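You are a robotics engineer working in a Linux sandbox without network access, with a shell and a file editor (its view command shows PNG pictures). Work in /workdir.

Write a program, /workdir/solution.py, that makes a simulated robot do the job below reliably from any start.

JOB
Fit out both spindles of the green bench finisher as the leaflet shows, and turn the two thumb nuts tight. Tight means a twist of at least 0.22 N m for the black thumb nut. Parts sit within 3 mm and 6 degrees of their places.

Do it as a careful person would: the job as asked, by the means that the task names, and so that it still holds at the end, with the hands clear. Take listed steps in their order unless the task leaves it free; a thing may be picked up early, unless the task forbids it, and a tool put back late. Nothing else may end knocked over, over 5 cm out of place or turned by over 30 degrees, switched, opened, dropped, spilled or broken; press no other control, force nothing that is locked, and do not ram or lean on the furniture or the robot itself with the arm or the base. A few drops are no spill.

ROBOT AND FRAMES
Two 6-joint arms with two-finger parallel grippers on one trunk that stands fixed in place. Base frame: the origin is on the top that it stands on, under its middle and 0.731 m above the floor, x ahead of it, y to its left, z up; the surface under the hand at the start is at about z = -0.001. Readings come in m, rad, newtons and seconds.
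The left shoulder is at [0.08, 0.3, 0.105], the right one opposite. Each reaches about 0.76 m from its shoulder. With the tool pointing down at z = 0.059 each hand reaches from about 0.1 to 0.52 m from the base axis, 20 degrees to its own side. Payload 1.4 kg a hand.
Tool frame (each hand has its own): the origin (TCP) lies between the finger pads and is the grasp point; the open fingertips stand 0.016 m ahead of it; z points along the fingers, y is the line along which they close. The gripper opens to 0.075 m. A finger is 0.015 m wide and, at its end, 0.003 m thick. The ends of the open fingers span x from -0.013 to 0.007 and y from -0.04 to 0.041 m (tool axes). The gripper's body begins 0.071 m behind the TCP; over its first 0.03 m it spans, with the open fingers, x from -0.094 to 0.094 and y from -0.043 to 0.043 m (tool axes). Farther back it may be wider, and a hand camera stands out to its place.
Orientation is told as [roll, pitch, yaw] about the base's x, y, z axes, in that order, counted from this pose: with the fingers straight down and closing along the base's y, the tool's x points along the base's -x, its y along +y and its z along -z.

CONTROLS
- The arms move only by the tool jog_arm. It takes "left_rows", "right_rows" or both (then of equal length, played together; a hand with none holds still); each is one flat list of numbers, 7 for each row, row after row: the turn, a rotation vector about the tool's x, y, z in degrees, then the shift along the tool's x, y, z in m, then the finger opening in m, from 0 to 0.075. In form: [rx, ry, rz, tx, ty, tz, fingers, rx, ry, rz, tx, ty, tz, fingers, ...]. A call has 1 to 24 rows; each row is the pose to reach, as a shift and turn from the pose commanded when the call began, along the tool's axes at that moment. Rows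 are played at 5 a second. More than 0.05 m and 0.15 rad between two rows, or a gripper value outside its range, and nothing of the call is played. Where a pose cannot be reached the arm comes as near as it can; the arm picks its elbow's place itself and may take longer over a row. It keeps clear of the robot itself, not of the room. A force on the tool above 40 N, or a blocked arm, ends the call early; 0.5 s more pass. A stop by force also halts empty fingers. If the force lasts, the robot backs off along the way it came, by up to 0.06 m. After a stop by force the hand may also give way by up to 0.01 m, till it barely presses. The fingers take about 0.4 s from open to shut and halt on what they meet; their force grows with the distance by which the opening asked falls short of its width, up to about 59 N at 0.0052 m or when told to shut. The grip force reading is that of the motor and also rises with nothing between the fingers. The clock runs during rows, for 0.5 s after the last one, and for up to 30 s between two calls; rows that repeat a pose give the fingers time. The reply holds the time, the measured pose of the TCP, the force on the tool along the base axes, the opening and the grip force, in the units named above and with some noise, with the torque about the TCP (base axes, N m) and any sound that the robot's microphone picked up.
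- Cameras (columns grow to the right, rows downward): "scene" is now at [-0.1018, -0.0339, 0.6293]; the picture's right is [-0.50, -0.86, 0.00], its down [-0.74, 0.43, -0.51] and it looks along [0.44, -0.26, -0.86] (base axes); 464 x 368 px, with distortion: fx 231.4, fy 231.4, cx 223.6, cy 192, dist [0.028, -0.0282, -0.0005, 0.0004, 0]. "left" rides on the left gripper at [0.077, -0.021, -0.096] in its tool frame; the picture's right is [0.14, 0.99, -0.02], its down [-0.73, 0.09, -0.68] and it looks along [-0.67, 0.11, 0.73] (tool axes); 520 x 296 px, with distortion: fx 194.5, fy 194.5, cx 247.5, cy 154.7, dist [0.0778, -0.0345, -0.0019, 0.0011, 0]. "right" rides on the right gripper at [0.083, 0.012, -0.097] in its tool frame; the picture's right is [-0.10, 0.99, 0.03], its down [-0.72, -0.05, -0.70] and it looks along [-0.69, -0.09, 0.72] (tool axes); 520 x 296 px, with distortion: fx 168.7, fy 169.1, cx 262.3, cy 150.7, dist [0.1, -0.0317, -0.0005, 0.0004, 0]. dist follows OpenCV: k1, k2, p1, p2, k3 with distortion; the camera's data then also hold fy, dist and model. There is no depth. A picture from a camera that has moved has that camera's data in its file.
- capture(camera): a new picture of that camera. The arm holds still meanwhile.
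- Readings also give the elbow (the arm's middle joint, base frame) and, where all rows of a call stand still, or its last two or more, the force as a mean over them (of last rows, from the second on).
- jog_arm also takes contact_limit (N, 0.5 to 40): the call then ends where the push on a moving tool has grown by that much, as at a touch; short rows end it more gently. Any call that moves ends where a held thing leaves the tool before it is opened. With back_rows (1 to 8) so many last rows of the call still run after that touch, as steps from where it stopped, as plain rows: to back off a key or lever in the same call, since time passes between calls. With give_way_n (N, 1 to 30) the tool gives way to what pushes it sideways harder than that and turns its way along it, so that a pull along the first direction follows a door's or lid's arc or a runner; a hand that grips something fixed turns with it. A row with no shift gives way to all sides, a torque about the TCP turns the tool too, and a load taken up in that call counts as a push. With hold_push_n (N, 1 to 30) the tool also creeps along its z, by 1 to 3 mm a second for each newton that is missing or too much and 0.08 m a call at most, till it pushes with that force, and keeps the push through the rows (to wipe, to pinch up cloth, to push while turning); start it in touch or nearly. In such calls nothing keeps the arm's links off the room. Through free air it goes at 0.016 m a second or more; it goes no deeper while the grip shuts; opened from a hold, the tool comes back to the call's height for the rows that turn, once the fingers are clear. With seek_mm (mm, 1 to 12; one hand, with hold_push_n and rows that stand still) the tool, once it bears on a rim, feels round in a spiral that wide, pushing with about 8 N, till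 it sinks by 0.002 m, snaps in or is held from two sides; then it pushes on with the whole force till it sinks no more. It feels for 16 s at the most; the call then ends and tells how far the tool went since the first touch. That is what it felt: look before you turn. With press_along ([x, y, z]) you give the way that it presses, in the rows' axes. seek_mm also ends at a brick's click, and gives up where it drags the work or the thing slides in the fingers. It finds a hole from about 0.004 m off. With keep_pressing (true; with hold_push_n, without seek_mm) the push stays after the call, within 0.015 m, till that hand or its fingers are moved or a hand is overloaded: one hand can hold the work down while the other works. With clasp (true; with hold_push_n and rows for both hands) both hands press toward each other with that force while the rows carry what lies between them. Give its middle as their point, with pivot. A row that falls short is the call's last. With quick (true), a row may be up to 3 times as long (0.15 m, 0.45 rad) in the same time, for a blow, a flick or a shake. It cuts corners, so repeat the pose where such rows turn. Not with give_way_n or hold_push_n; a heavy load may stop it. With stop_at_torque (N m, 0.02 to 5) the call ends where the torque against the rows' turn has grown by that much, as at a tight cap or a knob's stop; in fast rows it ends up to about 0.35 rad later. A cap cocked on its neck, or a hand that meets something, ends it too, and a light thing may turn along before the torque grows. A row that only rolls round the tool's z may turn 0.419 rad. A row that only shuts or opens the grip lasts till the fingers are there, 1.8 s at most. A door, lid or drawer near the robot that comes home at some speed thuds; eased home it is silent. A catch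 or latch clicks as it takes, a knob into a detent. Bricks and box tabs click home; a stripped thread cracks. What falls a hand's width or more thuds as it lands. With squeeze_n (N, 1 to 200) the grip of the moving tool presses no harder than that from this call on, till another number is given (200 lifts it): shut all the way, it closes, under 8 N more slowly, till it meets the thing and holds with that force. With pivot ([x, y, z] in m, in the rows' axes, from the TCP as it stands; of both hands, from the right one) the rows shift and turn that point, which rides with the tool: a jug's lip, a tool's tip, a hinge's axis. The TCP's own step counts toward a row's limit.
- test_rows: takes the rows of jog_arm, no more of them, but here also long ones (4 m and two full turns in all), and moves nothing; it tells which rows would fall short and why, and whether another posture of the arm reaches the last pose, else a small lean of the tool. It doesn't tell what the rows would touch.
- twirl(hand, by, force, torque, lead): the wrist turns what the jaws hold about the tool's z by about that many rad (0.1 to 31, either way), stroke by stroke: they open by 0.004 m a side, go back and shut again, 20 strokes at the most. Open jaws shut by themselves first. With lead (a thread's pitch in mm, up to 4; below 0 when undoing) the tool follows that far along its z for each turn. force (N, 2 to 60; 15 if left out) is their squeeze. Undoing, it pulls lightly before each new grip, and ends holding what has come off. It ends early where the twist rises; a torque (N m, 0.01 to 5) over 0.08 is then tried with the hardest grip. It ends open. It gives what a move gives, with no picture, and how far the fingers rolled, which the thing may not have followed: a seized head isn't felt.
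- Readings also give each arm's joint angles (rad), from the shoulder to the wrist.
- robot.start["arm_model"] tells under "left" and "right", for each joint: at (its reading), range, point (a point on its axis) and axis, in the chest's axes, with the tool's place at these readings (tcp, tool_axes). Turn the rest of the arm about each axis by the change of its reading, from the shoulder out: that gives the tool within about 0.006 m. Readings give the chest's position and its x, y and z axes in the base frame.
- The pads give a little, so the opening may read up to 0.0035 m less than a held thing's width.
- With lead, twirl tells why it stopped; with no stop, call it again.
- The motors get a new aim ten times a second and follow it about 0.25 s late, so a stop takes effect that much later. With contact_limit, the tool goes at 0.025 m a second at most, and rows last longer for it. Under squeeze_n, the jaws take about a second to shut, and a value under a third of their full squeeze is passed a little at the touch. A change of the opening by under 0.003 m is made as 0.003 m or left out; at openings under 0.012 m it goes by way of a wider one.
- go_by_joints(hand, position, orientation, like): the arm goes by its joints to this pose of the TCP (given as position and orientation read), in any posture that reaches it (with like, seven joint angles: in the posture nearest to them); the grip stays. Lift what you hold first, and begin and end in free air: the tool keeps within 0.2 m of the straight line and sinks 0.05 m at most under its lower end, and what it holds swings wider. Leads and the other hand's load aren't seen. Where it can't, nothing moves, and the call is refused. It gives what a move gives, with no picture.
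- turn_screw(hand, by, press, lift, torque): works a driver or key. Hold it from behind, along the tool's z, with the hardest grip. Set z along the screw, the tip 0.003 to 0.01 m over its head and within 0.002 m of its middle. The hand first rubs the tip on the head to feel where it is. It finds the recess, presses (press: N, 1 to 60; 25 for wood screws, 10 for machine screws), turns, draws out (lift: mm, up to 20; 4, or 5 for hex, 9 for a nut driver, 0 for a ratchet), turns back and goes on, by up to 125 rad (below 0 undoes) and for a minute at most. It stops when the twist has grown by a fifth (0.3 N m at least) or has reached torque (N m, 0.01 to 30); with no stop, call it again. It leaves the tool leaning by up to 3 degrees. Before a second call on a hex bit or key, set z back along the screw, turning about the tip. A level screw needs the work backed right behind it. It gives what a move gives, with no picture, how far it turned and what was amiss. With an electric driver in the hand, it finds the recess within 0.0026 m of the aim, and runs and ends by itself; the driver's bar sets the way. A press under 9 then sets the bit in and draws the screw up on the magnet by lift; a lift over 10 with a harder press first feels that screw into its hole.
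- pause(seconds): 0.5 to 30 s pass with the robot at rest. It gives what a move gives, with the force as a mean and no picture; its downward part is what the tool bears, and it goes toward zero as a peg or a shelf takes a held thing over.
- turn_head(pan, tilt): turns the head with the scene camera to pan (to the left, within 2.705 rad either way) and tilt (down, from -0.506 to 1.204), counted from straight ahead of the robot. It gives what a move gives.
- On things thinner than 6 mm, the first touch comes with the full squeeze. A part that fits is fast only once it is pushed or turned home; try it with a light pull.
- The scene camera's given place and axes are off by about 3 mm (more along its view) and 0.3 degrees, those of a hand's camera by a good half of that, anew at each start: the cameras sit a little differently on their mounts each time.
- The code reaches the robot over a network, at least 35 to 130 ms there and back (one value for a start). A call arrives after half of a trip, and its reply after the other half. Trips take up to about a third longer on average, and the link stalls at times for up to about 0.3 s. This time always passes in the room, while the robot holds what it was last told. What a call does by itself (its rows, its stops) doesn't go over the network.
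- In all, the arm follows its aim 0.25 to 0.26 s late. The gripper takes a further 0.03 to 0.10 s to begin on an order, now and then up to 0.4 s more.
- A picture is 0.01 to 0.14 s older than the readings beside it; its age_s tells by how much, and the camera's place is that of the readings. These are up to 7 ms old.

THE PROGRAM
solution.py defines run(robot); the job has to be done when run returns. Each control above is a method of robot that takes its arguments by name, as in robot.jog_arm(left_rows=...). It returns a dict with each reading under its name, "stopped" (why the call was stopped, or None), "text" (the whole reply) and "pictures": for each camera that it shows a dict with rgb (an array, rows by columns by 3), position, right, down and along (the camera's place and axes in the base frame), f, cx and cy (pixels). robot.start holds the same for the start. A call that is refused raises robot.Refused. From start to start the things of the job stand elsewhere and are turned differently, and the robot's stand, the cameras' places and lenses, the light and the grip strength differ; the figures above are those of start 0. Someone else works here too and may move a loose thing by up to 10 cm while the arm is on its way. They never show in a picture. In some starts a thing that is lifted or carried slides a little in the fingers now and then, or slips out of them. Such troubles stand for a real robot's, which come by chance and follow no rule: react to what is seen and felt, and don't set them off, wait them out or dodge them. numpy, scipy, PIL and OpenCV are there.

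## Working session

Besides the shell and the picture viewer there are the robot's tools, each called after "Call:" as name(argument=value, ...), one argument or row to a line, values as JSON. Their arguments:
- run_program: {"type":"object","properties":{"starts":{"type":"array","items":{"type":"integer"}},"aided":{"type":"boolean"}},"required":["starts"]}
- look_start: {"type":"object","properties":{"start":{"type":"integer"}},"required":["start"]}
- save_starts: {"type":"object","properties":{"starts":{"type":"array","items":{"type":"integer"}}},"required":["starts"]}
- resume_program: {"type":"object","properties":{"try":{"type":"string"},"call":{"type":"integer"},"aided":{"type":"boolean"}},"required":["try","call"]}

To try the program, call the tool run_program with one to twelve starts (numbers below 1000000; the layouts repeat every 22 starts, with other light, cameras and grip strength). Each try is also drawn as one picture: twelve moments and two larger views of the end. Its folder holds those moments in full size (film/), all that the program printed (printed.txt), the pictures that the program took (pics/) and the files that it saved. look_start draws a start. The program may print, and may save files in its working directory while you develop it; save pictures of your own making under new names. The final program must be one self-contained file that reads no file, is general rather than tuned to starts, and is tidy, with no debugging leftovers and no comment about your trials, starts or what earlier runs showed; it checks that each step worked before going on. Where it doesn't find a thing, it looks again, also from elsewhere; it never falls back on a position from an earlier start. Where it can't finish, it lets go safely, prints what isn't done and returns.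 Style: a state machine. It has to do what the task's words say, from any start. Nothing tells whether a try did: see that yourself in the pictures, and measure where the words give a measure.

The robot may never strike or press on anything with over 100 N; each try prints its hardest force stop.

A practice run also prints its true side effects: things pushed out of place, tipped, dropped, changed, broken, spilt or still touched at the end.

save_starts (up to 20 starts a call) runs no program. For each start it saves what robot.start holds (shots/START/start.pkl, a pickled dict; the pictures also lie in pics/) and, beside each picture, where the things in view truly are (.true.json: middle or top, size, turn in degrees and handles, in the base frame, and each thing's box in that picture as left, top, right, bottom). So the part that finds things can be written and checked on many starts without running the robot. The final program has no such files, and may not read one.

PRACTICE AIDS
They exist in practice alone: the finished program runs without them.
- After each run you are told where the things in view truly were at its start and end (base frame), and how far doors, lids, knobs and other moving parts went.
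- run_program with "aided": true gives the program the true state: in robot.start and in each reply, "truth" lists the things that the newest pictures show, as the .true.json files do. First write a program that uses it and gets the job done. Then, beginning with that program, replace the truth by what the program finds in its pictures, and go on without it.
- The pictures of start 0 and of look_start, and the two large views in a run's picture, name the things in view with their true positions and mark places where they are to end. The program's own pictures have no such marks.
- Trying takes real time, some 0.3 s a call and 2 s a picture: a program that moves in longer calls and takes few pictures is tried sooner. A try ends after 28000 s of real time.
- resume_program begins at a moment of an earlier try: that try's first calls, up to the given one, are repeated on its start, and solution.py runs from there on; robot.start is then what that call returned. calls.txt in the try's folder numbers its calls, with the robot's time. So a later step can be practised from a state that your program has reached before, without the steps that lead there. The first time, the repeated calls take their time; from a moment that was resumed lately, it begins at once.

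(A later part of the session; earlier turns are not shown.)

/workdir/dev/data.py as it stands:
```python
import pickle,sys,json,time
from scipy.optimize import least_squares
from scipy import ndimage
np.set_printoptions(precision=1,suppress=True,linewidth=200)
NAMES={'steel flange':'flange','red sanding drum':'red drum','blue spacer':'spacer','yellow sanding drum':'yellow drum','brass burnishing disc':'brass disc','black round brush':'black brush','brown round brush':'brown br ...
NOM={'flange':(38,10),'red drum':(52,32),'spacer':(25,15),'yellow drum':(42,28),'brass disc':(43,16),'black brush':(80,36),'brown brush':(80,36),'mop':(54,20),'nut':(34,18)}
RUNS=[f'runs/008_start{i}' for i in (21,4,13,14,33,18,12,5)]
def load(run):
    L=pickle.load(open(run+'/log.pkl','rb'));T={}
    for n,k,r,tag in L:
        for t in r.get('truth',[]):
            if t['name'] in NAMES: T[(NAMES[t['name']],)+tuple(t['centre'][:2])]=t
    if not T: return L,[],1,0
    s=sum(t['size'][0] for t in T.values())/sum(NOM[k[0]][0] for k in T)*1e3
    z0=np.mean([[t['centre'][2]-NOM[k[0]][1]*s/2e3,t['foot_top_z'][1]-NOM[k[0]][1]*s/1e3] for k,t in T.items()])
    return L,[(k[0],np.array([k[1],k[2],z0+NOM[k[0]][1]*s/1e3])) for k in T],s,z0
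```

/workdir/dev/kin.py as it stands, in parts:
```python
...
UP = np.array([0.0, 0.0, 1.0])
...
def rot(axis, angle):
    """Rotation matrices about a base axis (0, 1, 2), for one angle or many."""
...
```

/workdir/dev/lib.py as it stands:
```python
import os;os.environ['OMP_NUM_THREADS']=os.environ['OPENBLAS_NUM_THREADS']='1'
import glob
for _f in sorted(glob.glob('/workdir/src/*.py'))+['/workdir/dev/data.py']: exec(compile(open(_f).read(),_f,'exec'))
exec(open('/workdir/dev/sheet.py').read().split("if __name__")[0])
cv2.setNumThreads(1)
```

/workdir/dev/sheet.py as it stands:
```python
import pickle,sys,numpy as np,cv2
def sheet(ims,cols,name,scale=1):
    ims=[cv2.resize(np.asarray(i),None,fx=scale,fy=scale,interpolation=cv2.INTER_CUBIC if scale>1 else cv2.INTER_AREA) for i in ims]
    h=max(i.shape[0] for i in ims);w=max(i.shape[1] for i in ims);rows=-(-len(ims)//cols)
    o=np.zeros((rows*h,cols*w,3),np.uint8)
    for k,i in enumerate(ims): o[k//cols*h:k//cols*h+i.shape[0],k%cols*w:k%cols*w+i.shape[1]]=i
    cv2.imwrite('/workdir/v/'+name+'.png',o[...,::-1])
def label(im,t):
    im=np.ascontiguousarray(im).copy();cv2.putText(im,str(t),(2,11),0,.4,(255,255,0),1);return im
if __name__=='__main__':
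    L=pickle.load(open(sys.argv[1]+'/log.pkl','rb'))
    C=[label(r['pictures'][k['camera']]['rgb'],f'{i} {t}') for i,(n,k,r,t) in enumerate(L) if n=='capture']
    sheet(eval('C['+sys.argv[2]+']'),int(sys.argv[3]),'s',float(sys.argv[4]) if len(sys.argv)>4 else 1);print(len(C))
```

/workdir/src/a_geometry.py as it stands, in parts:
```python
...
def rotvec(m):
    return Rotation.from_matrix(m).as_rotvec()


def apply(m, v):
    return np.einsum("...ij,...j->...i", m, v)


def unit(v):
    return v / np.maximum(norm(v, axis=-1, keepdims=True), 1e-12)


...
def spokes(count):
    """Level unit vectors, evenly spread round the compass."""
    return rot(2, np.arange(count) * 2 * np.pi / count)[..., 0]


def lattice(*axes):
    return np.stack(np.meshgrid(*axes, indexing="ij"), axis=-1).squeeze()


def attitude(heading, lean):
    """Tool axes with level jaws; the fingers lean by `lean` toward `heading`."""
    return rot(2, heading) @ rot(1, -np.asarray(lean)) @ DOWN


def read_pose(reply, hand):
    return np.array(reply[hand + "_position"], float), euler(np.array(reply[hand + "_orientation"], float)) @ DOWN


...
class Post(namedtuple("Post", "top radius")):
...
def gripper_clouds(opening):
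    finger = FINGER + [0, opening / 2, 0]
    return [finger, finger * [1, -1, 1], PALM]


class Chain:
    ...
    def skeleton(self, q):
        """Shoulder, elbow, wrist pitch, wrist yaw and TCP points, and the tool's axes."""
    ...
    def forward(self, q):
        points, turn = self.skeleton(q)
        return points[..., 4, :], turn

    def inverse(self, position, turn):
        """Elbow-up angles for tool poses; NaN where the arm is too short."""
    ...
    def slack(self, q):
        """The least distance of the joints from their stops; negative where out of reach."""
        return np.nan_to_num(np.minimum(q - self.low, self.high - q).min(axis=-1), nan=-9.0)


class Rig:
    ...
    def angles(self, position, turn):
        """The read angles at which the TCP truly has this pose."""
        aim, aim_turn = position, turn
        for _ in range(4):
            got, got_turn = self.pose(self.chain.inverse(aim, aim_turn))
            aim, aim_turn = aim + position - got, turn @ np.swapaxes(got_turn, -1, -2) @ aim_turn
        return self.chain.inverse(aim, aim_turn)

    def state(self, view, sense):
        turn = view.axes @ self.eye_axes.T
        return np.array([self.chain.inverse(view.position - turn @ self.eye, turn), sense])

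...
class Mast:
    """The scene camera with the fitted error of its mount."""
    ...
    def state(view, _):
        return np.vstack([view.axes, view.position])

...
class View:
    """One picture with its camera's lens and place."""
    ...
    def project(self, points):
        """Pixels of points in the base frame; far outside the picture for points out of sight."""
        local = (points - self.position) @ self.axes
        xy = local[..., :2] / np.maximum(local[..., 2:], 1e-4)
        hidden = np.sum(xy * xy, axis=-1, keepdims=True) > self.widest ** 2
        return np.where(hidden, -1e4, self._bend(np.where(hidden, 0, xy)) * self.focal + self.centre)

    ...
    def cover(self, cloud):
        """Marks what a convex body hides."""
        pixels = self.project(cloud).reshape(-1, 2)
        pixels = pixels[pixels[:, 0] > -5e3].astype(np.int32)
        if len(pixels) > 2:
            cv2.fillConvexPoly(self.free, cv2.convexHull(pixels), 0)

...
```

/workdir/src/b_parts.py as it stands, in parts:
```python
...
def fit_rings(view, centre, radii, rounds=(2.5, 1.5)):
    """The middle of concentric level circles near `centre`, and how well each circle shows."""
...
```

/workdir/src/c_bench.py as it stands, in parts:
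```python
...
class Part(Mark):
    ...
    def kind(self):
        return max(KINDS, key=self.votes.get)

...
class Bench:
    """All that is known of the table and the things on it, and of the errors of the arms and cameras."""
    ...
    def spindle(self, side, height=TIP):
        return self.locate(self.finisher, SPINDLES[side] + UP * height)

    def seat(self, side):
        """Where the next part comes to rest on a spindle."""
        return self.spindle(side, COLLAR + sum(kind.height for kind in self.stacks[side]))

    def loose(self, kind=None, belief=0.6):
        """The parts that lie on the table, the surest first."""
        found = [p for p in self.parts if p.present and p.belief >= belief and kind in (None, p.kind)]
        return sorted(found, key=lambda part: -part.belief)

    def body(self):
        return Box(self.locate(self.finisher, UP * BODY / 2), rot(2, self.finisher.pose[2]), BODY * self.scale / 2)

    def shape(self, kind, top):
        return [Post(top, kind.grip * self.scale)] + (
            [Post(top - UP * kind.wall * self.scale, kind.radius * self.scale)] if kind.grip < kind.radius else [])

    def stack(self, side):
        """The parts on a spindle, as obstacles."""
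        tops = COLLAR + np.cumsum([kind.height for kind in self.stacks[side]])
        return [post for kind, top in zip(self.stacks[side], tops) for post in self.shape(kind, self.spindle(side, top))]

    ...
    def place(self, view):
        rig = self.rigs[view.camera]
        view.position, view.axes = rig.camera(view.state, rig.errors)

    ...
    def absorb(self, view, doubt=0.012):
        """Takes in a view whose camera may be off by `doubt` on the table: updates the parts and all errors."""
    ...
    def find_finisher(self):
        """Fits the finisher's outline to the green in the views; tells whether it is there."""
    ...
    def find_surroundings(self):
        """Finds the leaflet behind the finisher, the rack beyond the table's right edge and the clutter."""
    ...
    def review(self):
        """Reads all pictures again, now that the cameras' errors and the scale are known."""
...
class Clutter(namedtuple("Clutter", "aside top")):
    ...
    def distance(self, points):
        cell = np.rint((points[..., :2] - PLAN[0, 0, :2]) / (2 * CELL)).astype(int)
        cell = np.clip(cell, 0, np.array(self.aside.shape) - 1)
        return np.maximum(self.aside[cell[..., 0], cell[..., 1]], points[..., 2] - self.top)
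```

```bash
cd /workdir; cat > src/d_arm.py <<'E'
# ---------------------------------------------------------------- moving an arm

WIDE = 0.075
AMPLE = 0.03

# A part in the fingers, with the middle of its top face and its upward axis in tool axes.
Load = namedtuple("Load", "kind top axis")


class Trouble(Exception):
    """A step did not work as planned."""


class Arm:
    """Drives one soft arm by its joint angles, making up for the joints' friction."""

    FRICTION = np.array([0.006, 0.021, 0.018, 0.024, 0.018, 0.017])

    def __init__(self, robot, hand):
        self.robot, self.hand = robot, hand
        self.rig = Rig(robot.start, hand)
        self.chain = self.rig.chain
        self.q = self.aim = self.chain.inverse(*read_pose(robot.start, hand))
        self.opening, self.width = WIDE, robot.start[hand + "_width"]
        self.sense = np.zeros(6)
        self.lag = np.array([-self.FRICTION, self.FRICTION])
        self.load = None

    def pose(self):
        return self.rig.pose(self.q, self.sense)

    def play(self, aims, opening=None, **options):
        """Commands these joint angles one after the other; returns why the robot stopped, if it did."""
        self.opening = self.opening if opening is None else float(np.clip(opening, 0, WIDE))
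        aims = np.vstack([self.aim, np.clip(aims, self.chain.low + 0.004, self.chain.high - 0.004)])
        position, turn = self.chain.forward(aims)
        pieces = np.maximum(norm(np.diff(position, axis=0), axis=1) / 0.046,
                            norm(rotvec(turn[1:] @ turn[:-1].transpose(0, 2, 1)), axis=1) / 0.14).astype(int) + 2
        aims = np.vstack([np.linspace(a, b, count)[1:] for a, b, count in zip(aims, aims[1:], pieces)])
        for first in range(0, len(aims), 24):
            rows = aims[first:first + 24]
            (origin, axes), (position, turn) = self.chain.forward(self.aim), self.chain.forward(rows)
            numbers = np.column_stack([np.degrees(rotvec(axes.T @ turn)), (position - origin) @ axes,
                                       np.full(len(rows), self.opening)])
            reply = self.robot.jog_arm(**{self.hand + "_rows": numbers.ravel().tolist()}, **options)
            q = self.chain.inverse(*read_pose(reply, self.hand))
            far = np.ptp(np.vstack([self.aim, rows]), axis=0) > 4 * self.FRICTION
            self.sense = np.clip(np.where(far, rows[-1] - q, self.sense * 0.003 + q - self.q) / 0.003, -1, 1)
            self.q, self.width = q, reply[self.hand + "_width"]
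            self.aim = q if reply["stopped"] else rows[-1]
            if reply["stopped"]:
                return reply["stopped"]
        return None

    def leading(self, path):
        """The commands that drag the joints along a path against their friction."""
        aims, aim, expected = [], self.aim, self.q
        for q in path:
            moving = np.abs(q - expected) > 0.002
            aim = np.where(moving, q + np.where(q > expected, self.lag[1], self.lag[0]), aim)
            expected = np.where(moving, q, expected)
            aims.append(aim)
        return aims

    def follow(self, path, opening=None, **options):
        stopped = self.play(self.leading([*path, path[-1]]), opening, **options)
        if stopped:
            raise Trouble(f"the {self.hand} arm was stopped: {stopped}")

    def nudge(self, change, least):
        """Moves the joints a little; a joint that sticks is pulled harder at each try."""
        way = np.sign(change)
        pull = np.clip((self.aim - self.q) * way, 0.8 * np.where(way > 0, self.lag[1], -self.lag[0]), 3 * self.FRICTION)
        self.play([np.where(np.abs(change) > least, self.q + way * pull + change, self.aim)] * 2)

    def settle(self, goal, within=0.002):
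        """Corrects the joints in free air until the tool is where the angles `goal` put it."""
        for _ in range(5):
            if norm(self.chain.forward(goal)[0] - self.chain.forward(self.q)[0]) < within and np.abs(goal - self.q).max() < 0.02:
                break
            self.nudge(0.8 * (goal - self.q), [0.002, 0.004, 0.004, 0.006, 0.006, 0.01])

    def centre(self, point, target, within=0.0006):
        """Swings the wrist until a point in tool axes is plumb over `target`; returns how far off it stays."""
        for tries_left in range(12, -1, -1):
            position, turn = self.rig.pose(self.q + 1e-4 * np.eye(6)[[3, 4, 0]] * [[1], [1], [0]], self.sense)
            places = (position + turn @ point)[:, :2]
            miss = target[:2] - places[2]
            if norm(miss) < within or not tries_left:
                break
            change = np.zeros(6)
            change[3:5] = np.linalg.solve((places[:2] - places[2]).T / 1e-4, miss)
            self.nudge(np.clip(0.7 * change, -0.04, 0.04), 3 * within)
        return norm(miss)

    def grip(self, opening, **options):
        return self.play([self.aim] * 3, opening, **options)


class Planner:
    """Keeps an arm, and what it holds, clear of everything on the bench."""

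    def __init__(self, bench, arms):
        self.bench, self.arms = bench, arms
        self.random = np.random.default_rng(0)

    def obstacles(self, arm, but_part=None, but_side=None):
        bench = self.bench
        found = [bench.body(), bench.leaflet, bench.rack, bench.clutter, Post(UP * 0.12, 0.058), Post(UP * 0.75, 0.035)]
        for other in self.arms.values():
            found.append(Box(other.chain.base * [1, 1, 0], np.eye(3), np.array([0.043, 0.112, 0.018])))
            if other is not arm:
                found += [Post(point + UP * 0.06, 0.1) for point in other.chain.skeleton(other.q)[0]]
        for side in {0, 1} - {but_side}:
            found += bench.stack(side) + [Post(bench.spindle(side), 0.008)]
        for part in bench.loose():
            if part is not but_part:
                found += bench.shape(part.kind, bench.top(part))
        return found

    def hand_spheres(self, arm, opening, load):
        """Spheres (x, y, z, radius) in tool axes that cover the gripper, its camera and its load."""
        lens = arm.rig.eye - 0.012 * arm.rig.eye_axes[:, 2]
        points = gripper_clouds(opening)
        if load:
            rim = unit(np.cross(load.axis, spokes(16))) * self.bench.scale
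            points += [load.top + rim * load.kind.radius - load.axis * load.kind.height * self.bench.scale * share
                       for share in (0.4, 1.0)]
        return np.vstack([np.pad(np.vstack(points), ((0, 0), (0, 1))), [[*lens, 0.021]],
                          np.linspace([-0.01, 0, -0.12, 0.009], [lens[0], lens[1], -0.12, 0.009], 7),
                          np.linspace([-0.08, -0.02, -0.1, 0.016], [-0.08, 0.02, -0.1, 0.016], 3),
                          np.linspace([-0.044, 0, -0.11, 0.034], [-0.044, 0, -0.18, 0.034], 4)])

    @staticmethod
    def link_spheres(arm, q):
        """Middles of spheres of radius 0.04 along the upper arm, the forearm and the wrist's motor."""
        points, _ = arm.chain.skeleton(q)
        outward = (rot(2, q[..., 0]) @ rot(1, q[..., 1:4].sum(axis=-1)))[..., 0] * -0.07
        points[..., 4, :] = points[..., 3, :] + outward
        share = np.linspace(0.2, 1, 5)[:, None]
        return (points[..., :-1, None, :] * (1 - share) + points[..., 1:, None, :] * share).reshape(q.shape[:-1] + (20, 3))

    def clearance(self, arm, q, obstacles, opening=None, load=None):
        """For each row of joint angles, the least gap to the obstacles, counted up to AMPLE."""
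        spheres = self.hand_spheres(arm, arm.width if opening is None else opening, load)
        position, turn = arm.rig.pose(q)
        hand = position[:, None] + spheres[:, :3] @ turn.transpose(0, 2, 1)
        links = self.link_spheres(arm, q)
        own = np.minimum(Post(arm.chain.base + UP * 0.04, 0.052).distance(hand[:, ::-5]),
                         norm(hand[:, ::-5, None] - links[:, None, :5], axis=-1).min(axis=-1) - 0.04)
        points = np.concatenate([hand, links[:, 2:]], axis=1)
        radii = np.pad(spheres[:, 3], (0, 18), constant_values=0.04)
        gaps = np.minimum(points[..., 2] - self.bench.table + 0.008 - radii, AMPLE)
        low = gaps < 1
        low &= points[..., 2] - radii < self.bench.table + 0.045 + AMPLE
        low_points, low_radii = points[low], np.broadcast_to(radii, low.shape)[low]
        for obstacle in obstacles:
            if isinstance(obstacle, Post) and obstacle.top[2] < self.bench.table + 0.045:
                gaps[low] = np.minimum(gaps[low], obstacle.distance(low_points) - low_radii)
            else:
                gaps = np.minimum(gaps, obstacle.distance(points) - radii)
        return np.minimum(gaps.min(axis=1), (own - spheres[::-5, 3]).min(axis=1))

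    def route(self, arm, goal):
        """Joint angles, row by row, that lead freely to `goal`, slower where there is little room."""
        obstacles = self.obstacles(arm)
        ends = self.clearance(arm, np.array([arm.q, goal]), obstacles, load=arm.load)
        weights = np.array([0.45, 0.45, 0.4, 0.33, 0.33, 0.33])
        for attempt in range(300):
            boldness = min(1.0, attempt / 30)
            shares = np.sort(np.clip(self.random.uniform(-0.4, 1.4, (2, 1)), 0.03, 0.97), axis=0)
            detour = self.random.normal([0, -0.5, -0.1, 0.1, 0, 0], [0.15, 0.3, 0.3, 0.3, 0.2, 0.3], (2, 6))
            vias = np.clip(arm.q + shares * (goal - arm.q) + boldness * detour, arm.chain.low + 0.03, arm.chain.high - 0.03)
            corners = np.vstack([arm.q, vias, goal])
            lengths = np.cumsum(norm(np.diff(corners, axis=0, prepend=corners[:1]) * weights, axis=1) + 1e-6)
            along = np.linspace(0, lengths[-1], int(lengths[-1] / 0.015) + 3)
            path = np.column_stack([np.interp(along, lengths, joint) for joint in corners.T])
            wanted = np.minimum.reduce([ends[0] - 0.003 + 0.1 * along, ends[1] - 0.003 + 0.1 * along[::-1],
                                        np.full(len(along), 0.024 if attempt < 150 else 0.012)])
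            if path[:, 1].min() > -0.75 and (self.clearance(arm, path[::5], obstacles, load=arm.load) >= wanted[::5]).all():
                room = self.clearance(arm, path, obstacles, load=arm.load)
                if (room >= wanted).all():
                    pace = np.clip(1.5 * ndimage.minimum_filter1d(room, 5), 0.012, 0.045)
                    rows = np.cumsum(np.diff(along, prepend=0) / pace)
                    ticks = np.linspace(0, rows[-1], int(rows[-1]) + 2)[1:]
                    return np.column_stack([np.interp(ticks, rows, joint) for joint in path.T])
        raise Trouble("no free way for the arm")

    def travel(self, arm, goal):
        arm.follow(self.route(arm, goal))


E
python - <<'E'
s=open('/workdir/src/d_arm.py').read()
s=s.replace("        low = gaps < 1\n        low &= points","        low = points")
open('/workdir/src/d_arm.py','w').write(s)
E
cat > dev/t7.py <<'E'
exec(open('dev/lib.py').read())
class Rb: pass
for run in RUNS:
    L,T,s,z0=load(run);B=pickle.load(open(f'dev/bench{run[-2:]}.pkl','rb'));rb=Rb();rb.start=L[0][2]
    arms={h:Arm(rb,h) for h in('right','left')};a=arms['right'];a.rig=B.rigs['right'];P=Planner(B,arms);arms['left'].q=np.array([.5,0,1.9,1.2,0,0]);t0=time.time();o=[]
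    for part in B.loose():
        k=part.kind;top=B.top(part);obs=P.obstacles(a,part);res=[]
        for leans,tilts in(([-.42 if k.radius<.03 else -.55],[0]),(np.arange(-.3,.71,.1),[0]),(np.arange(-.3,.71,.2),[-.3,-.15,.15,.3])):
            C=lattice(np.arange(0,6.28,.2),leans,tilts).reshape(-1,3);R=rot(2,C[:,0])@rot(0,C[:,2])@attitude(0,C[:,1])
            p=top-UP*(k.wall*s-.005)-R@[-.002,0,.012];q=a.rig.angles(p+UP*np.array([0,.03,.07])[:,None,None],R);ok=(a.chain.slack(q)>.05).all(0)&(q[0,:,2]>.25)
            if not ok.any(): res.append('none');continue
            c=P.clearance(a,q[:,ok].reshape(-1,6),obs,2*k.grip*s+.012).reshape(3,-1).min(0);res.append(f'{c.max()*1e3:.0f}@{C[ok][c.argmax()]}')
            if c.max()>.005: break
        if len(res)>1: o.append(f'   {k.name} {top[:2]*1e3} '+' '.join(res))
    print(run[-7:],round(time.time()-t0,1));print('\n'.join(o))
E
python dev/t7.py
```

```text
start21 1.6
   brown brush [ 436.  -553.9] -11@[ 1.6 -0.6  0. ] 30@[0.  0.5 0. ]
   thumb nut [469.  -69.5] 2@[ 2.2 -0.4  0. ] 10@[2.6 0.  0. ]
   flange [523.4 -29.5] -2@[ 2.6 -0.4  0. ] 6@[6.2 0.4 0. ]
   flange [ 300.8 -608.9] 2@[ 1.2 -0.4  0. ] 10@[ 0.8 -0.1  0. ]
   thumb nut [ 610.  -576.4] none -3@[5.8 0.7 0. ] -2@[5.8 0.7 0.1]
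   spacer [ 512.6 -329.7] -25@[ 1.6 -0.4  0. ] -1@[0.  0.2 0. ] -2@[0.2 0.3 0.3]
_start4 1.1
   flange [ 475.4 -109.6] -1@[ 2.2 -0.4  0. ] 8@[1.  0.2 0. ]
   black brush [ 438.4 -530.3] -10@[ 3.6 -0.6  0. ] 30@[ 1.6 -0.1  0. ]
   yellow drum [394.3 -14.7] -2@[ 2.4 -0.4  0. ] 10@[5.2 0.  0. ]
   brass disc [524.3 -36. ] -2@[ 2.6 -0.4  0. ] 6@[0.4 0.4 0. ]
   thumb nut [ 389.6 -609.9] 2@[ 1.  -0.4  0. ] 5@[4.6 0.6 0. ] 6@[ 0.6 -0.1 -0.1]
   spacer [593.9 -31.1] none 4@[6.2 0.7 0. ] 1@[ 0.2  0.7 -0.1]
   spacer [ 629.1 -577. ] none none -8@[5.4 0.7 0.3]
start13 1.6
   spacer [424.9 -84.2] 4@[ 2.4 -0.4  0. ] 10@[2.4 0.  0. ]
   brown brush [ 342.6 -557.8] -4@[ 1.4 -0.6  0. ] 30@[ 0.4 -0.1  0. ]
   thumb nut [ 427.4 -523. ] -3@[ 3.6 -0.4  0. ] 10@[0.6 0.  0. ]
   spacer [ 468.2 -247.9] -16@[ 1.6 -0.4  0. ] -0@[0.2 0.2 0. ] 1@[ 6.2  0.3 -0.3]
start14 1.0
   mop [ 277.9 -231.7] 4@[ 2.6 -0.4  0. ] 9@[ 2.6 -0.2  0. ]
   spacer [ 397.1 -565.5] -1@[ 1.  -0.4  0. ] 10@[1. 0. 0.]
   red drum [530.4  20.5] none -2@[0.4 0.5 0. ] -1@[ 0.6  0.5 -0.1]
   thumb nut [ 581.8 -516.6] none -3@[6.2 0.5 0. ] -2@[5.2 0.3 0.3]
start33 1.4
   brown brush [ 368.  -510.2] 2@[ 3.4 -0.6  0. ] 30@[ 0.  -0.1  0. ]
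   flange [ 475.6 -384.7] -11@[ 4.6 -0.4  0. ] 8@[0.  0.2 0. ]
   flange [507.7   9.5] -2@[ 2.6 -0.4  0. ] 6@[1.  0.4 0. ]
   flange [ 351.  -122.7] 3@[ 2.2 -0.4  0. ] 10@[1.6 0.  0. ]
   red drum [ 476.5 -282.5] -21@[ 4.8 -0.4  0. ] 8@[0.  0.2 0. ]
   spacer [582.9 -29.6] none 5@[0.2 0.6 0. ] 1@[ 0.2  0.7 -0.1]
start18 0.8
   flange [ 461.9 -299. ] -11@[ 1.4 -0.4  0. ] 8@[6.2 0.2 0. ]
   yellow drum [518.3 -57.1] 1@[ 4.6 -0.4  0. ] 9@[ 4.8 -0.3  0. ]
   flange [ 435.3 -636.2] -4@[ 1.4 -0.4  0. ] 7@[5.6 0.3 0. ]
   spacer [ 553.7 -688.3] none -3@[5.8 0.7 0. ] -4@[ 0.2  0.7 -0.3]
start12 0.7
   black brush [ 489.1 -482.7] -3@[ 1.8 -0.6  0. ] 9@[5.2 0.7 0. ]
   flange [585.4  84.2] none none -13@[0.2 0.7 0.3]
   spacer [ 449.  -199.4] -9@[ 4.8 -0.4  0. ] 9@[6.2 0.1 0. ]
   brass disc [430.7 163.5] none 5@[1.  0.6 0. ] -0@[ 1.2  0.7 -0.1]
   flange [555.9 160. ] none none none
_start5 1.1
   flange [ 380.  -133.9] 4@[ 2.6 -0.4  0. ] 10@[4.8 0.  0. ]
   flange [ 435.7 -252.1] -4@[ 1.4 -0.4  0. ] 9@[0.  0.1 0. ]
   thumb nut [ 431.3 -364.2] -12@[ 1.2 -0.4  0. ] 8@[0.  0.1 0. ]
```

```bash
cd /workdir; cat > src/e_job.py <<'E'
# ---------------------------------------------------------------- the job

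# The point between the fingertips, in tool axes, through which a held part's axis runs.
PINCH = np.array([-0.002, 0.0, 0.012])

# Views for the survey: the TCP's azimuth, distance and height from the arm's foot, its heading from there, its lean.
TOUR = ((-0.5, 0.22, 0.25, -2.5, -0.65), (0.2, 0.21, 0.24, -2.5, -0.65), (0.9, 0.25, 0.25, -2.4, -0.6),
        (0.65, 0.42, 0.25, -2.2, -0.6), (0.15, 0.41, 0.265, -2.2, -0.65), (-0.25, 0.41, 0.265, -2.2, -0.65),
        (0.0, 0.2, 0.22, 0.0, 0.35), (0.7, 0.3, 0.15, 1.2, 0.1), (0.6, 0.42, 0.25, 2.2, -0.6),
        (-0.1, 0.4, 0.265, 2.2, -0.65), (-0.55, 0.41, 0.25, 2.2, -0.6), (-0.7, 0.24, 0.2, 2.3, -0.5))

Grasp = namedtuple("Grasp", "arm turn opening direct")


class Job:
    def __init__(self, robot):
        self.robot = robot
        self.arms = {hand: Arm(robot, hand) for hand in ("right", "left")}
        self.arm = self.arms["right"]
        self.bench = Bench({"scene": Mast(), **{hand: arm.rig for hand, arm in self.arms.items()}})
        self.planner = Planner(self.bench, self.arms)

    # -------- looking

    def look(self, camera):
        view = View(camera, self.robot.capture(camera=camera)["pictures"][camera])
        view.state = self.bench.rigs[camera].state(view, self.arms.get(camera, self.arm).sense)
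        self.bench.place(view)
        for arm in self.arms.values():
            position, turn = arm.pose()
            for cloud in gripper_clouds(arm.width):
                view.cover(position + cloud @ turn.T)
            if camera == "scene":
                joints = arm.chain.skeleton(arm.q)[0]
                for ends in zip(joints, joints[1:]):
                    view.cover(np.linspace(*ends, 8)[:, None] + 0.035 * lattice(*[[-1, 1]] * 3).reshape(-1, 3))
        return view

    @staticmethod
    def posture(arm, azimuth, distance, height, heading, lean):
        position = arm.chain.base * [1, 1, 0] + apply(rot(2, azimuth), np.stack([distance, 0 * distance, height], axis=-1))
        return arm.chain.inverse(position, attitude(azimuth + heading, lean))

    def lift_clear(self, arm, height):
        """Raises the hand straight up from wherever it is, leaning it outward as far as its wrist needs."""
        position, turn = arm.chain.forward(arm.q)
        path = [arm.q]
        while position[2] < height:
            position = position + UP * 0.01
            q = arm.chain.inverse(position, turn)
            while q[3] > arm.chain.high[3] - 0.04:
                tip = rot(2, q[0]) @ rot(1, -0.01) @ rot(2, -q[0])
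                pivot = np.array([*position[:2], max(0.19, position[2])])
                position, turn = pivot + tip @ (position - pivot), tip @ turn
                q = arm.chain.inverse(position, turn)
            path.append(q)
        arm.follow(path)

    def prepare(self):
        arm, left, bench = self.arm, self.arms["left"], self.bench
        self.robot.turn_head(pan=-0.45, tilt=0.95)
        self.lift_clear(left, 0.2)
        left.follow(np.linspace(left.q, self.posture(left, 0.4, 0.22, 0.22, 0.0, 0.4), 10))
        self.lift_clear(arm, 0.25)
        arm.follow(np.linspace(arm.q, self.posture(arm, arm.q[0], 0.19, 0.26, 0.0, 0.5), 8))
        for azimuth, height, lean in ((-1.3, 0.26, 0.5), (-1.45, 0.12, 0.0)):
            arm.follow(np.linspace(arm.q, self.posture(arm, azimuth, 0.17, height, 0.0, lean), 10))
            bench.views.append(self.look("scene"))
        if not bench.find_finisher():
            raise Trouble("the finisher is not in sight")
        for view in bench.views:
            bench.absorb(view)
        bench.find_surroundings()

    def survey(self):
        arm, bench, planner = self.arm, self.bench, self.planner
        for azimuth, distance, *rest in TOUR:
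            options = np.array([self.posture(arm, azimuth + 0.06 * k, distance - 0.008 * k, *rest) for k in range(6)])
            room = planner.clearance(arm, options, planner.obstacles(arm))
            good = (room > 0.027) & (arm.chain.slack(options) > 0.03)
            if good.any():
                planner.travel(arm, options[good.argmax()])
                bench.absorb(self.look(arm.hand), doubt=0.07)
            else:
                print("skipped", azimuth, room, arm.chain.slack(options))
        bench.find_finisher()
        bench.find_surroundings()
        bench.review()
        bench.find_surroundings()

    # -------- picking

    def pinch_point(self, kind, top):
        return top - UP * (kind.wall * self.bench.scale - 0.0055)

    @staticmethod
    def column(arm, point, turn, target, heights):
        """Joint angles that put a point in tool axes at these heights over `target`."""
        heights = np.reshape(heights, np.shape(heights) + (1,) * (np.ndim(turn) - 1))
        return arm.rig.angles(target - turn @ point + UP * heights, turn)

    def plan_grasp(self, arm, part, leans):
        bench, planner = self.bench, self.planner
        options = lattice(np.arange(0, 2 * np.pi, 0.15), leans).reshape(-1, 2)
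        turns = attitude(*options.T)
        q = self.column(arm, PINCH, turns, self.pinch_point(part.kind, bench.top(part)), [0.0, 0.03, 0.07])
        good = (arm.chain.slack(q) > 0.06).all(axis=0) & (q[0, :, 2] > 0.25)
        if not good.any():
            return -1.0, None
        opening = min(WIDE, 2 * part.kind.grip * bench.scale + 0.014)
        room = planner.clearance(arm, q[:, good].reshape(-1, 6), planner.obstacles(arm, part), opening).reshape(3, -1).min(axis=0)
        best = np.argmax(room - 0.001 * np.abs(q[0, good, 4:]).sum(axis=1))
        return room[best], Grasp(arm, turns[good][best], opening, len(leans) == 1)

    def spot(self, arm, part):
        """Takes a picture and tells where the part's top lies as seen from here."""
        bench, view = self.bench, self.look(arm.hand)
        if part not in bench.absorb(view):
            raise Trouble(f"the {part.kind.name} is not where it was")
        return fit_rings(view, bench.top(part), np.array([part.kind.hole, part.kind.face]) * bench.scale)[0]

    def pick(self, part, grasp):
        arm, kind, bench = grasp.arm, part.kind, self.bench

        def over(top, heights):
            return self.column(arm, PINCH, grasp.turn, self.pinch_point(kind, top), heights)

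        self.planner.travel(arm, over(bench.top(part), 0.07))
        top = self.spot(arm, part)
        near = kind.wall + 0.012
        arm.follow(over(top, np.linspace(0.07, near, 4)), grasp.opening)
        arm.settle(over(top, near))
        arm.follow(over(top, np.linspace(near, 0.0, 6)))
        arm.settle(over(top, 0.0), 0.0015)
        self.look(arm.hand)
        arm.grip(0.0, squeeze_n=40)
        position, turn = arm.pose()
        arm.load = Load(kind, (top - position) @ turn * [1, 0, 1], UP @ turn)
        print("grasp", kind.name, "width", arm.width, 2 * kind.grip * bench.scale, "miss", (position + turn @ PINCH - self.pinch_point(kind, top)) * 1e3)
        part.present = False
        arm.follow(over(top, np.linspace(0.0, 0.07, 6)))


E
cat > dev/harness.py <<'E'

import pickle, time, os, sys, copyreg, traceback
np.set_printoptions(precision=1, suppress=True, linewidth=200)
cv2.setNumThreads(1)
def kind_named(n): return [k for k in KINDS if k.name==n][0]
class _P(pickle.Pickler):
    def persistent_id(s,o):
        if isinstance(o,Rec): return ('robot',)
        if isinstance(o,Kind): return ('kind',o.name)
        if isinstance(o,type) and globals().get(o.__name__) is o and o.__name__!='Rotation': return ('cls',o.__name__)
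class _U(pickle.Unpickler):
    robot=None
    def persistent_load(s,p): return s.robot if p[0]=='robot' else kind_named(p[1]) if p[0]=='kind' else globals()[p[1]]
def restore(path,robot=None):
    u=_U(open(path,'rb'));u.robot=robot;return u.load()
class Rec:
    def __init__(s, robot):
        s.r=robot; s.start=robot.start; s.Refused=robot.Refused; s.log=[('start',{},robot.start,'')]; s.tag=''; s.n=0; s.seen=[]
    def __getattr__(s,n):
        f=getattr(s.r,n)
        def g(**k):
            r=f(**k); s.n+=1; r['_fn']=[x.name for x in traceback.extract_stack()[-6:-1]]
            s.log.append((n,k,r,s.tag)); return r
        return g
    def save(s):
        pickle.dump(s.log,open('log.pkl','wb'))
    def mark(s,job,name):
        _P(open(f'job{s.n}.pkl','wb')).dump(job); print('== checkpoint',name,s.n)
E
cat > dev/x1.py <<'E'
def run(robot):
    robot=Rec(robot)
    try:
        job=Job(robot);job.prepare();job.survey();robot.mark(job,'survey');B=job.bench
        print(B.table,B.scale,B.finisher.pose*1e3,[(p.kind.name,round(float(p.belief),1)) for p in B.loose()])
    finally: robot.save()
E
cat > mk.sh <<'E'
#!/bin/sh
cd /workdir; if [ -n "$1" ]; then cat src/*.py dev/harness.py dev/$1.py > solution.py; else cat src/*.py > solution.py; fi; python -m py_compile solution.py
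E
chmod +x mk.sh; ./mk.sh x1
```

```text
(no output)
```

Call:
run_program(
  starts=[13],
  aided=true,
)

```text
start 13: the program ran to its end; ended at 76 s after 35 calls; force stops 0; side effects: none; picture: runs/009_start13/film.png
truly, at the start (base frame, m): steel flange middle [0.231, -0.089, -0.003], turned -75.0 degrees; red sanding drum middle [0.277, -0.244, 0.009], turned 131.0 degrees; yellow sanding drum middle [0.127, -0.004, 0.007], turned 142.0 degrees; blue spacer middle [0.25, -0.035, 0.0], turned -59.0 degrees; brass burnishing disc middle [0.375, -0.034, 0.0], turned 179.0 degrees; steel flange middle [0.246, -0.461, -0.003], turned -171.0 degrees; steel flange middle [0.24, -0.172, -0.003], turned -138.0 degrees; black round brush middle [0.16, -0.389, 0.011], turned 180.0 degrees; white felt mop middle [0.131, -0.073, 0.002], turned 71.0 degrees; blue spacer middle [0.429, -0.084, 0.0], turned 21.0 degrees; brown round brush middle [0.344, -0.559, 0.011], turned -101.0 degrees; steel flange middle [0.173, -0.599, -0.003], turned 23.0 degrees; black thumb nut middle [0.286, -0.377, 0.001], turned -143.0 degrees; black thumb nut middle [0.429, -0.525, 0.001], turned -51.0 degrees; pink heel cup middle [0.462, 0.292, 0.019], turned 0.0 degrees; pink buckle strap middle [0.468, 0.205, 0.024], turned 0.0 degrees
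truly, at the end (base frame, m): steel flange middle [0.231, -0.089, -0.003], turned -75.0 degrees; red sanding drum middle [0.277, -0.244, 0.009], turned 131.0 degrees; yellow sanding drum middle [0.127, -0.004, 0.007], turned 142.0 degrees; blue spacer middle [0.25, -0.035, 0.0], turned -59.0 degrees; brass burnishing disc middle [0.375, -0.034, 0.0], turned 179.0 degrees; steel flange middle [0.246, -0.461, -0.003], turned -171.0 degrees; steel flange middle [0.24, -0.172, -0.003], turned -138.0 degrees; black round brush middle [0.16, -0.389, 0.011], turned 180.0 degrees; white felt mop middle [0.131, -0.073, 0.002], turned 71.0 degrees; blue spacer middle [0.429, -0.084, 0.0], turned 21.0 degrees; brown round brush middle [0.344, -0.559, 0.011], turned -101.0 degrees; steel flange middle [0.173, -0.599, -0.003], turned 23.0 degrees; black thumb nut middle [0.286, -0.377, 0.001], turned -143.0 degrees; black thumb nut middle [0.429, -0.525, 0.001], turned -51.0 degrees; right black outsole middle [0.308, 0.295, 0.011], turned 0.0 degrees; pink heel cup middle [0.462, 0.292, 0.019], turned 0.0 degrees
== checkpoint survey 35
-0.006941903310732208 1.0572850239137583 [ 385.6 -305.7    1.4] [('spacer', 8.8), ('brass disc', 8.8), ('spacer', 8.5), ('mop', 7.9), ('flange', 7.3), ('yellow drum', 7.3), ('thumb nut', 6.7), ('flange', 6.1), ('brown brush', 5.8), ('red drum', 5.1), ('flange', 5.0), ('thumb nut', 4.1), ('black brush', 4.0), ('flange', 3.7), ('spacer', 3.4)]
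```

```bash
cd /workdir; cat >> src/e_job.py <<'E'
    # -------- threading

    def spindle_turn(self, side, lean, heights):
        """The tool's axes for working over a spindle."""
        arm, bench, planner = self.arm, self.bench, self.planner
        turns = attitude(np.arange(0, 2 * np.pi, 0.05), lean)
        q = self.column(arm, PINCH, turns, bench.spindle(side), heights)
        slack = arm.chain.slack(q).min(axis=0)
        good = slack > 0.03
        room = planner.clearance(arm, q[:, good].reshape(-1, 6), planner.obstacles(arm, but_side=side), WIDE)
        room = room.reshape(len(heights), -1).min(axis=0)
        best = np.argmax(np.minimum(room * 8, slack[good]))
        print("spindle turn", room[best], slack[good][best], q[:, good][:, best] * 100)
        return turns[good][best]

    def inspect_load(self, arm):
        """Measures where the held part's hole lies in the hand."""
        view, load = self.look(arm.hand), arm.load
        position, turn = arm.pose()
        view.free[:] = 1
        top, fit = fit_rings(view, position + turn @ load.top, [load.kind.hole * self.bench.scale], (4, 2.5, 1.5))
        print("load", fit, load.top * 1e3, (top - position) @ turn * 1e3)
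        arm.load = load._replace(top=(top - position) @ turn)
        return view

    def mouth(self, load):
        return load.top - load.axis * load.kind.height * self.bench.scale
E
cat >> dev/harness.py <<'E'
def overlay(job,v,centre,rings,text,half=45,zoom=4):
    c=np.clip(v.project(centre).round().astype(int),half,np.array(v.rgb.shape[1::-1])-half)-half
    im=cv2.resize(v.rgb[c[1]:c[1]+2*half,c[0]:c[0]+2*half],None,fx=zoom,fy=zoom,interpolation=cv2.INTER_CUBIC)
    for (p,r),col in zip(rings,[(255,0,0),(0,255,0),(0,128,255),(255,255,0)]*3):
        for u in v.project(p+spokes(12)*r): cv2.circle(im,tuple(((u-c+.5)*zoom).astype(int).tolist()),1,col,-1)
    cv2.putText(im,str(text),(2,11),0,.4,(255,255,0),1);job.robot.seen.append(im)
def save_seen(robot,cols=4):
    ims=robot.seen
    if not ims: return
    h=max(i.shape[0] for i in ims);w=max(i.shape[1] for i in ims);o=np.zeros((-(-len(ims)//cols)*h,cols*w,3),np.uint8)
    for k,i in enumerate(ims): o[k//cols*h:k//cols*h+i.shape[0],k%cols*w:k%cols*w+i.shape[1]]=i
    cv2.imwrite('seen.png',o[...,::-1])
E
cat > dev/x2.py <<'E'
def run(robot):
    robot=Rec(robot)
    try: main(robot)
    finally: robot.save();save_seen(robot)
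def main(robot):
    job=restore('/workdir/runs/009_start13/job35.pkl',robot);robot.n=35;B=job.bench;a=job.arm
    for kind,side in STEPS[:2]:
        lean=-.42
        room,grasp,part=max([(*job.plan_grasp(a,p,[lean]),p) for p in B.loose(kind)],key=lambda x:x[0])
        job.pick(part,grasp)
        tip=B.spindle(side);seat=B.seat(side)[2]-tip[2]
        turn=job.spindle_turn(side,lean,[.02,-.06,seat+.02])
        def col(h,off=0): return job.column(a,job.mouth(a.load),turn,tip+off,h)
        def rep(t):
            p,R=a.pose();print(t,'mouth',(p+R@job.mouth(a.load)-tip)*1e3,'tilt',np.degrees((R@a.load.axis)[:2]),'lag',(a.aim-a.q)*1e3,'F',[l for l in robot.log if l[0]=='jog_arm'][-1][2]['right_ft_force'],'n',robot.n)
        def pic(t):
            v=job.inspect_load(a);p,R=a.pose();overlay(job,v,tip,[(tip,.0045*B.scale),(p+R@a.load.top,.0062*B.scale),(B.spindle(side,COLLAR),.012*B.scale)],t)
        off=unit(turn[:,2]*[1,1,0])*-.035
        job.planner.travel(a,col(.015,off));rep('beside');pic('beside')
        a.follow([col(.015,off*k) for k in(.6,.3,.1,0)]);rep('over');a.settle(col(.012));rep('settled');pic('over')
        a.follow(col([.008,.005]));rep('low');print(a.centre(job.mouth(a.load),tip));rep('centred');pic('centred')
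        for h in(0,-.005,-.01,-.015,-.02,-.025,-.03):
            a.follow(col([h+.0025,h]));rep(h)
        pic('on')
        p,R=a.pose()
        if (p+R@job.mouth(a.load)-tip)[2]>-.02: return
        a.follow(col(np.linspace(-.03,seat+.03,10)));rep('down')
        a.grip(a.width+.014);a.load=None;B.stacks[side].append(kind)
        a.follow(job.column(a,PINCH,turn,tip,np.linspace(seat+.04,.025,8)))
E
./mk.sh x2
```

```text
(no output)
```

Call:
resume_program(
  try="009_start13",
  call=35,
  aided=true,
)

```text
start 13: the program ran to its end; ended at 178 s after 76 calls; force stops 0; side effects: none; picture: runs/010_start13/film.png
truly, at the start (base frame, m): steel flange middle [0.231, -0.089, -0.003], turned -75.0 degrees; red sanding drum middle [0.277, -0.244, 0.009], turned 131.0 degrees; yellow sanding drum middle [0.127, -0.004, 0.007], turned 142.0 degrees; blue spacer middle [0.25, -0.035, 0.0], turned -59.0 degrees; brass burnishing disc middle [0.375, -0.034, 0.0], turned 179.0 degrees; steel flange middle [0.246, -0.461, -0.003], turned -171.0 degrees; steel flange middle [0.24, -0.172, -0.003], turned -138.0 degrees; black round brush middle [0.16, -0.389, 0.011], turned 180.0 degrees; white felt mop middle [0.131, -0.073, 0.002], turned 71.0 degrees; blue spacer middle [0.429, -0.084, 0.0], turned 21.0 degrees; brown round brush middle [0.344, -0.559, 0.011], turned -101.0 degrees; steel flange middle [0.173, -0.599, -0.003], turned 23.0 degrees; black thumb nut middle [0.286, -0.377, 0.001], turned -143.0 degrees; black thumb nut middle [0.429, -0.525, 0.001], turned -51.0 degrees; pink heel cup middle [0.462, 0.292, 0.019], turned 0.0 degrees; pink buckle strap middle [0.468, 0.205, 0.024], turned 0.0 degrees
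truly, at the end (base frame, m): steel flange middle [0.387, -0.382, 0.058], turned -143.0 degrees; red sanding drum middle [0.277, -0.244, 0.009], turned 131.0 degrees; blue spacer middle [0.471, -0.249, 0.0], turned 39.0 degrees; yellow sanding drum middle [0.127, -0.004, 0.007], turned 142.0 degrees; blue spacer middle [0.25, -0.035, 0.0], turned -59.0 degrees; brass burnishing disc middle [0.375, -0.034, 0.0], turned 179.0 degrees; steel flange middle [0.387, -0.23, 0.058], turned -170.0 degrees; steel flange middle [0.24, -0.172, -0.003], turned -138.0 degrees; black round brush middle [0.16, -0.389, 0.011], turned 180.0 degrees; white felt mop middle [0.131, -0.073, 0.002], turned 71.0 degrees; blue spacer middle [0.429, -0.084, 0.0], turned 21.0 degrees; brown round brush middle [0.344, -0.559, 0.011], turned -101.0 degrees; steel flange middle [0.173, -0.599, -0.003], turned 23.0 degrees; black thumb nut middle [0.286, -0.377, 0.001], turned -143.0 degrees; black thumb nut middle [0.429, -0.525, 0.001], turned -51.0 degrees; right black outsole middle [0.308, 0.295, 0.011], turned 0.0 degrees
-18.7] tilt [0.5 0.7] lag [ -1.6 -29.7  17.5 -26.6 -21.1  -7.6] F [5.7, -0.6, 3.3] n 64
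-0.02 mouth [  0.3  -0.2 -19.7] tilt [-0.3  0.6] lag [  3.8 -18.   18.2 -22.4 -19.1  14.6] F [4.9, -2.2, 4.5] n 65
-0.025 mouth [  1.2  -0.4 -26.3] tilt [-0.4  0.5] lag [ -2.3 -17.3  12.5 -14.1 -14.9 -10.6] F [2.6, -0.6, 1.7] n 66
-0.03 mouth [  1.2   0.  -32.7] tilt [-0.2  0.5] lag [  4.7 -21.9   9.2 -11.7  18.6  13.4] F [5.0, -2.4, 2.0] n 67
load [0.4] [ 0.1 -0.5  6.3] [-2.  -0.2  5.4]
down mouth [   0.2   -1.5 -124.1] tilt [0.3 0.7] lag [  8.1  13.5  14.7 -19.8  10.9  11.6] F [-0.3, -1.1, 1.8] n 69
grasp flange width 0.0392 0.04016877613672554 miss [ 0.7  0.7 -0.6]
spindle turn 0.024494036721545008 0.07139847850268577 [[-54.4   1.3 125.3 169.6 -40.1 198.8]
 [-54.7  -3.  161.6 137.6 -40.2 198.5]
 [-55.    1.4 185.8 109.  -40.2 198.2]]
beside mouth [-30.4 -19.5   9.2] tilt [ 1.4 -0.1] lag [ -2.6  11.7 -28.6  19.5  15.4  -6.1] F [-3.5, 4.0, -5.5] n 86
load [0.4] [-0.1 -0.   6.7] [0.3 0.6 6.9]
over mouth [-2.1 -1.9  8.8] tilt [1.3 0.3] lag [ 11.   19.6 -37.1 -17.4  10.5  15.5] F [-4.7, 1.1, -5.1] n 88
settled mouth [-0.8 -1.  10.3] tilt [1.  0.4] lag [  9.9 -19.2 -33.  -15.6  10.9  11. ] F [-0.7, -1.1, -3.6] n 90
load [0.5] [0.3 0.6 6.9] [-0.7  0.6  6.4]
low mouth [-1.1 -1.7  0.6] tilt [1.2 0.2] lag [ 10.3 -28.5  12.6 -26.  -21.1 -12.5] F [4.4, -3.9, 3.3] n 92
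0.0004639008687320105
centred mouth [ 0.3 -0.4  1.8] tilt [0.3 0.4] lag [  8.2 -20.9   3.9  19.5   8.2  -6.7] F [2.4, -3.4, 1.3] n 99
load [0.5] [-0.7  0.6  6.4] [0.7 0.7 7. ]
0 mouth [-1.1 -0.8 -1.5] tilt [0.9 0.5] lag [ -3.1 -19.7  13.5 -24.2  12.2  10.3] F [3.3, -3.5, 4.4] n 101
-0.005 mouth [ 0.4  0.9 -2.1] tilt [-0.4  0.8] lag [  5.5 -12.6  16.8 -18.  -11.6  -7.3] F [3.8, -4.2, 5.4] n 102
-0.01 mouth [  2.1  -0.3 -14.3] tilt [0.7 0.2] lag [  5.4  11.6  11.1 -13.   21.3  17.4] F [-0.9, -0.5, 0.9] n 103
-0.015 mouth [  2.1  -0.2 -18.2] tilt [0.3 0.4] lag [  4.3 -22.8   7.5  -7.7  20.7  15.3] F [4.6, -3.4, 3.1] n 104
-0.02 mouth [  1.9  -1.2 -19.8] tilt [-0.   0.7] lag [ -2.3 -22.   19.2 -15.6  20.   -9.3] F [4.0, -3.8, 5.1] n 105
-0.025 mouth [  2.1  -0.6 -20.2] tilt [-0.7  0.9] lag [  4.  -11.4  23.3 -15.5  20.4  15.3] F [2.8, -2.5, 5.8] n 106
-0.03 mouth [  2.4  -0.8 -33.6] tilt [ 0.4 -0. ] lag [ -1.3   9.6  12.7 -11.6  28.1 -11.8] F [2.6, 0.6, 1.8] n 107
load [0.4] [0.7 0.7 7. ] [-2.  -1.1  5.8]
down mouth [  -1.2   -0.4 -123.3] tilt [0.6 0.2] lag [  1.5  16.   13.  -22.   21.7  -6.2] F [0.8, 0.4, 1.6] n 109
```

View /workdir/runs/010_start13/seen.png

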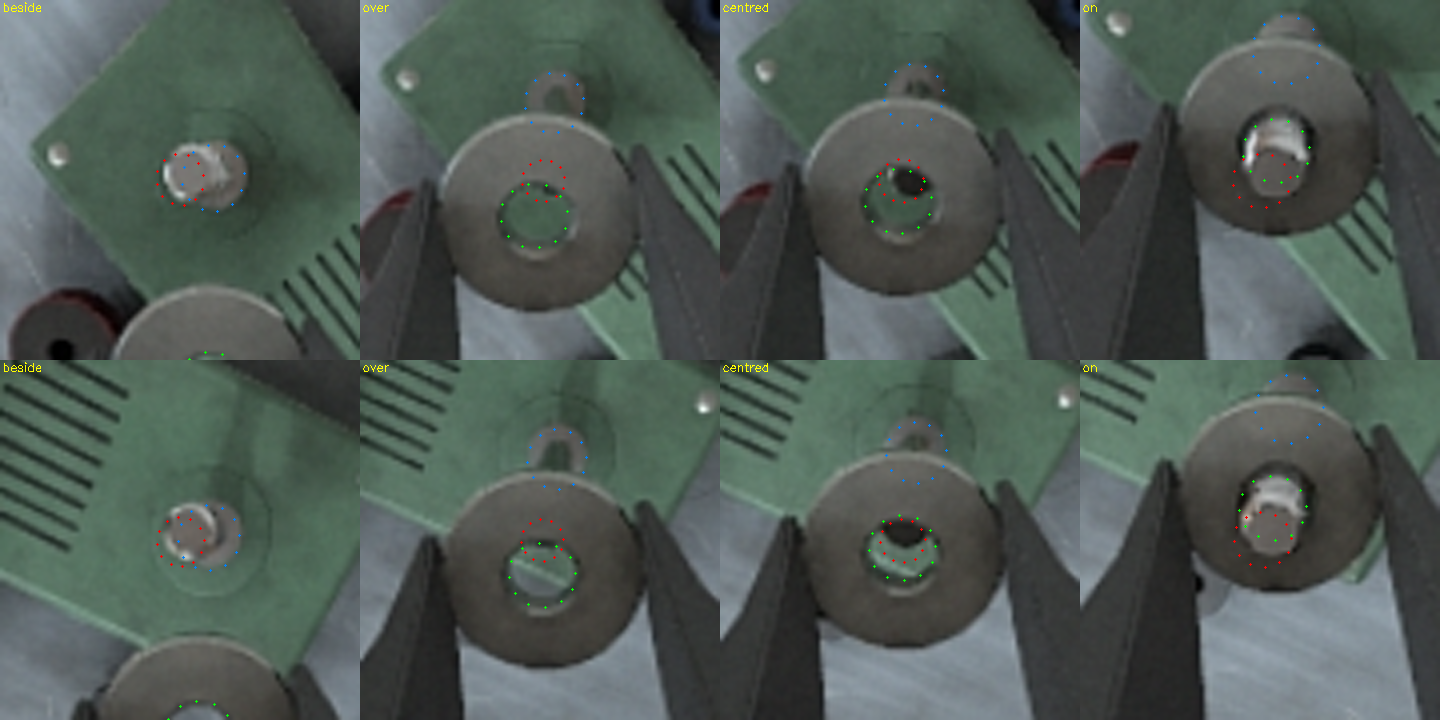

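```bash
cd /workdir; python - <<'E'
import pickle
L=pickle.load(open('runs/010_start13/log.pkl','rb'))
known=set(l.split(':')[0] for l in L[1][2]['text'].split('\n'))
for i,(n,k,r,t) in enumerate(L):
    if n=='jog_arm':
        x=[l for l in r['text'].split('\n') if l.split(':')[0] not in known]
        if x: print(i,r['_fn'][-2:],x)
E
```

```text
11 ['grip', 'play'] ['left_mean force: [2.39, -0.24, 4.11]', 'right_mean force: [-0.03, -1.12, 4.27]']
35 ['grip', 'play'] ['left_mean force: [2.53, -0.36, 4.2]', 'right_mean force: [-0.29, -1.4, 2.24]']
49 ['grip', 'play'] ['left_mean force: [2.68, -0.36, 3.96]', 'right_mean force: [-1.38, -2.31, 7.62]']
75 ['grip', 'play'] ['left_mean force: [2.65, -0.62, 4.05]', 'right_mean force: [0.18, 0.03, 2.42]']
```

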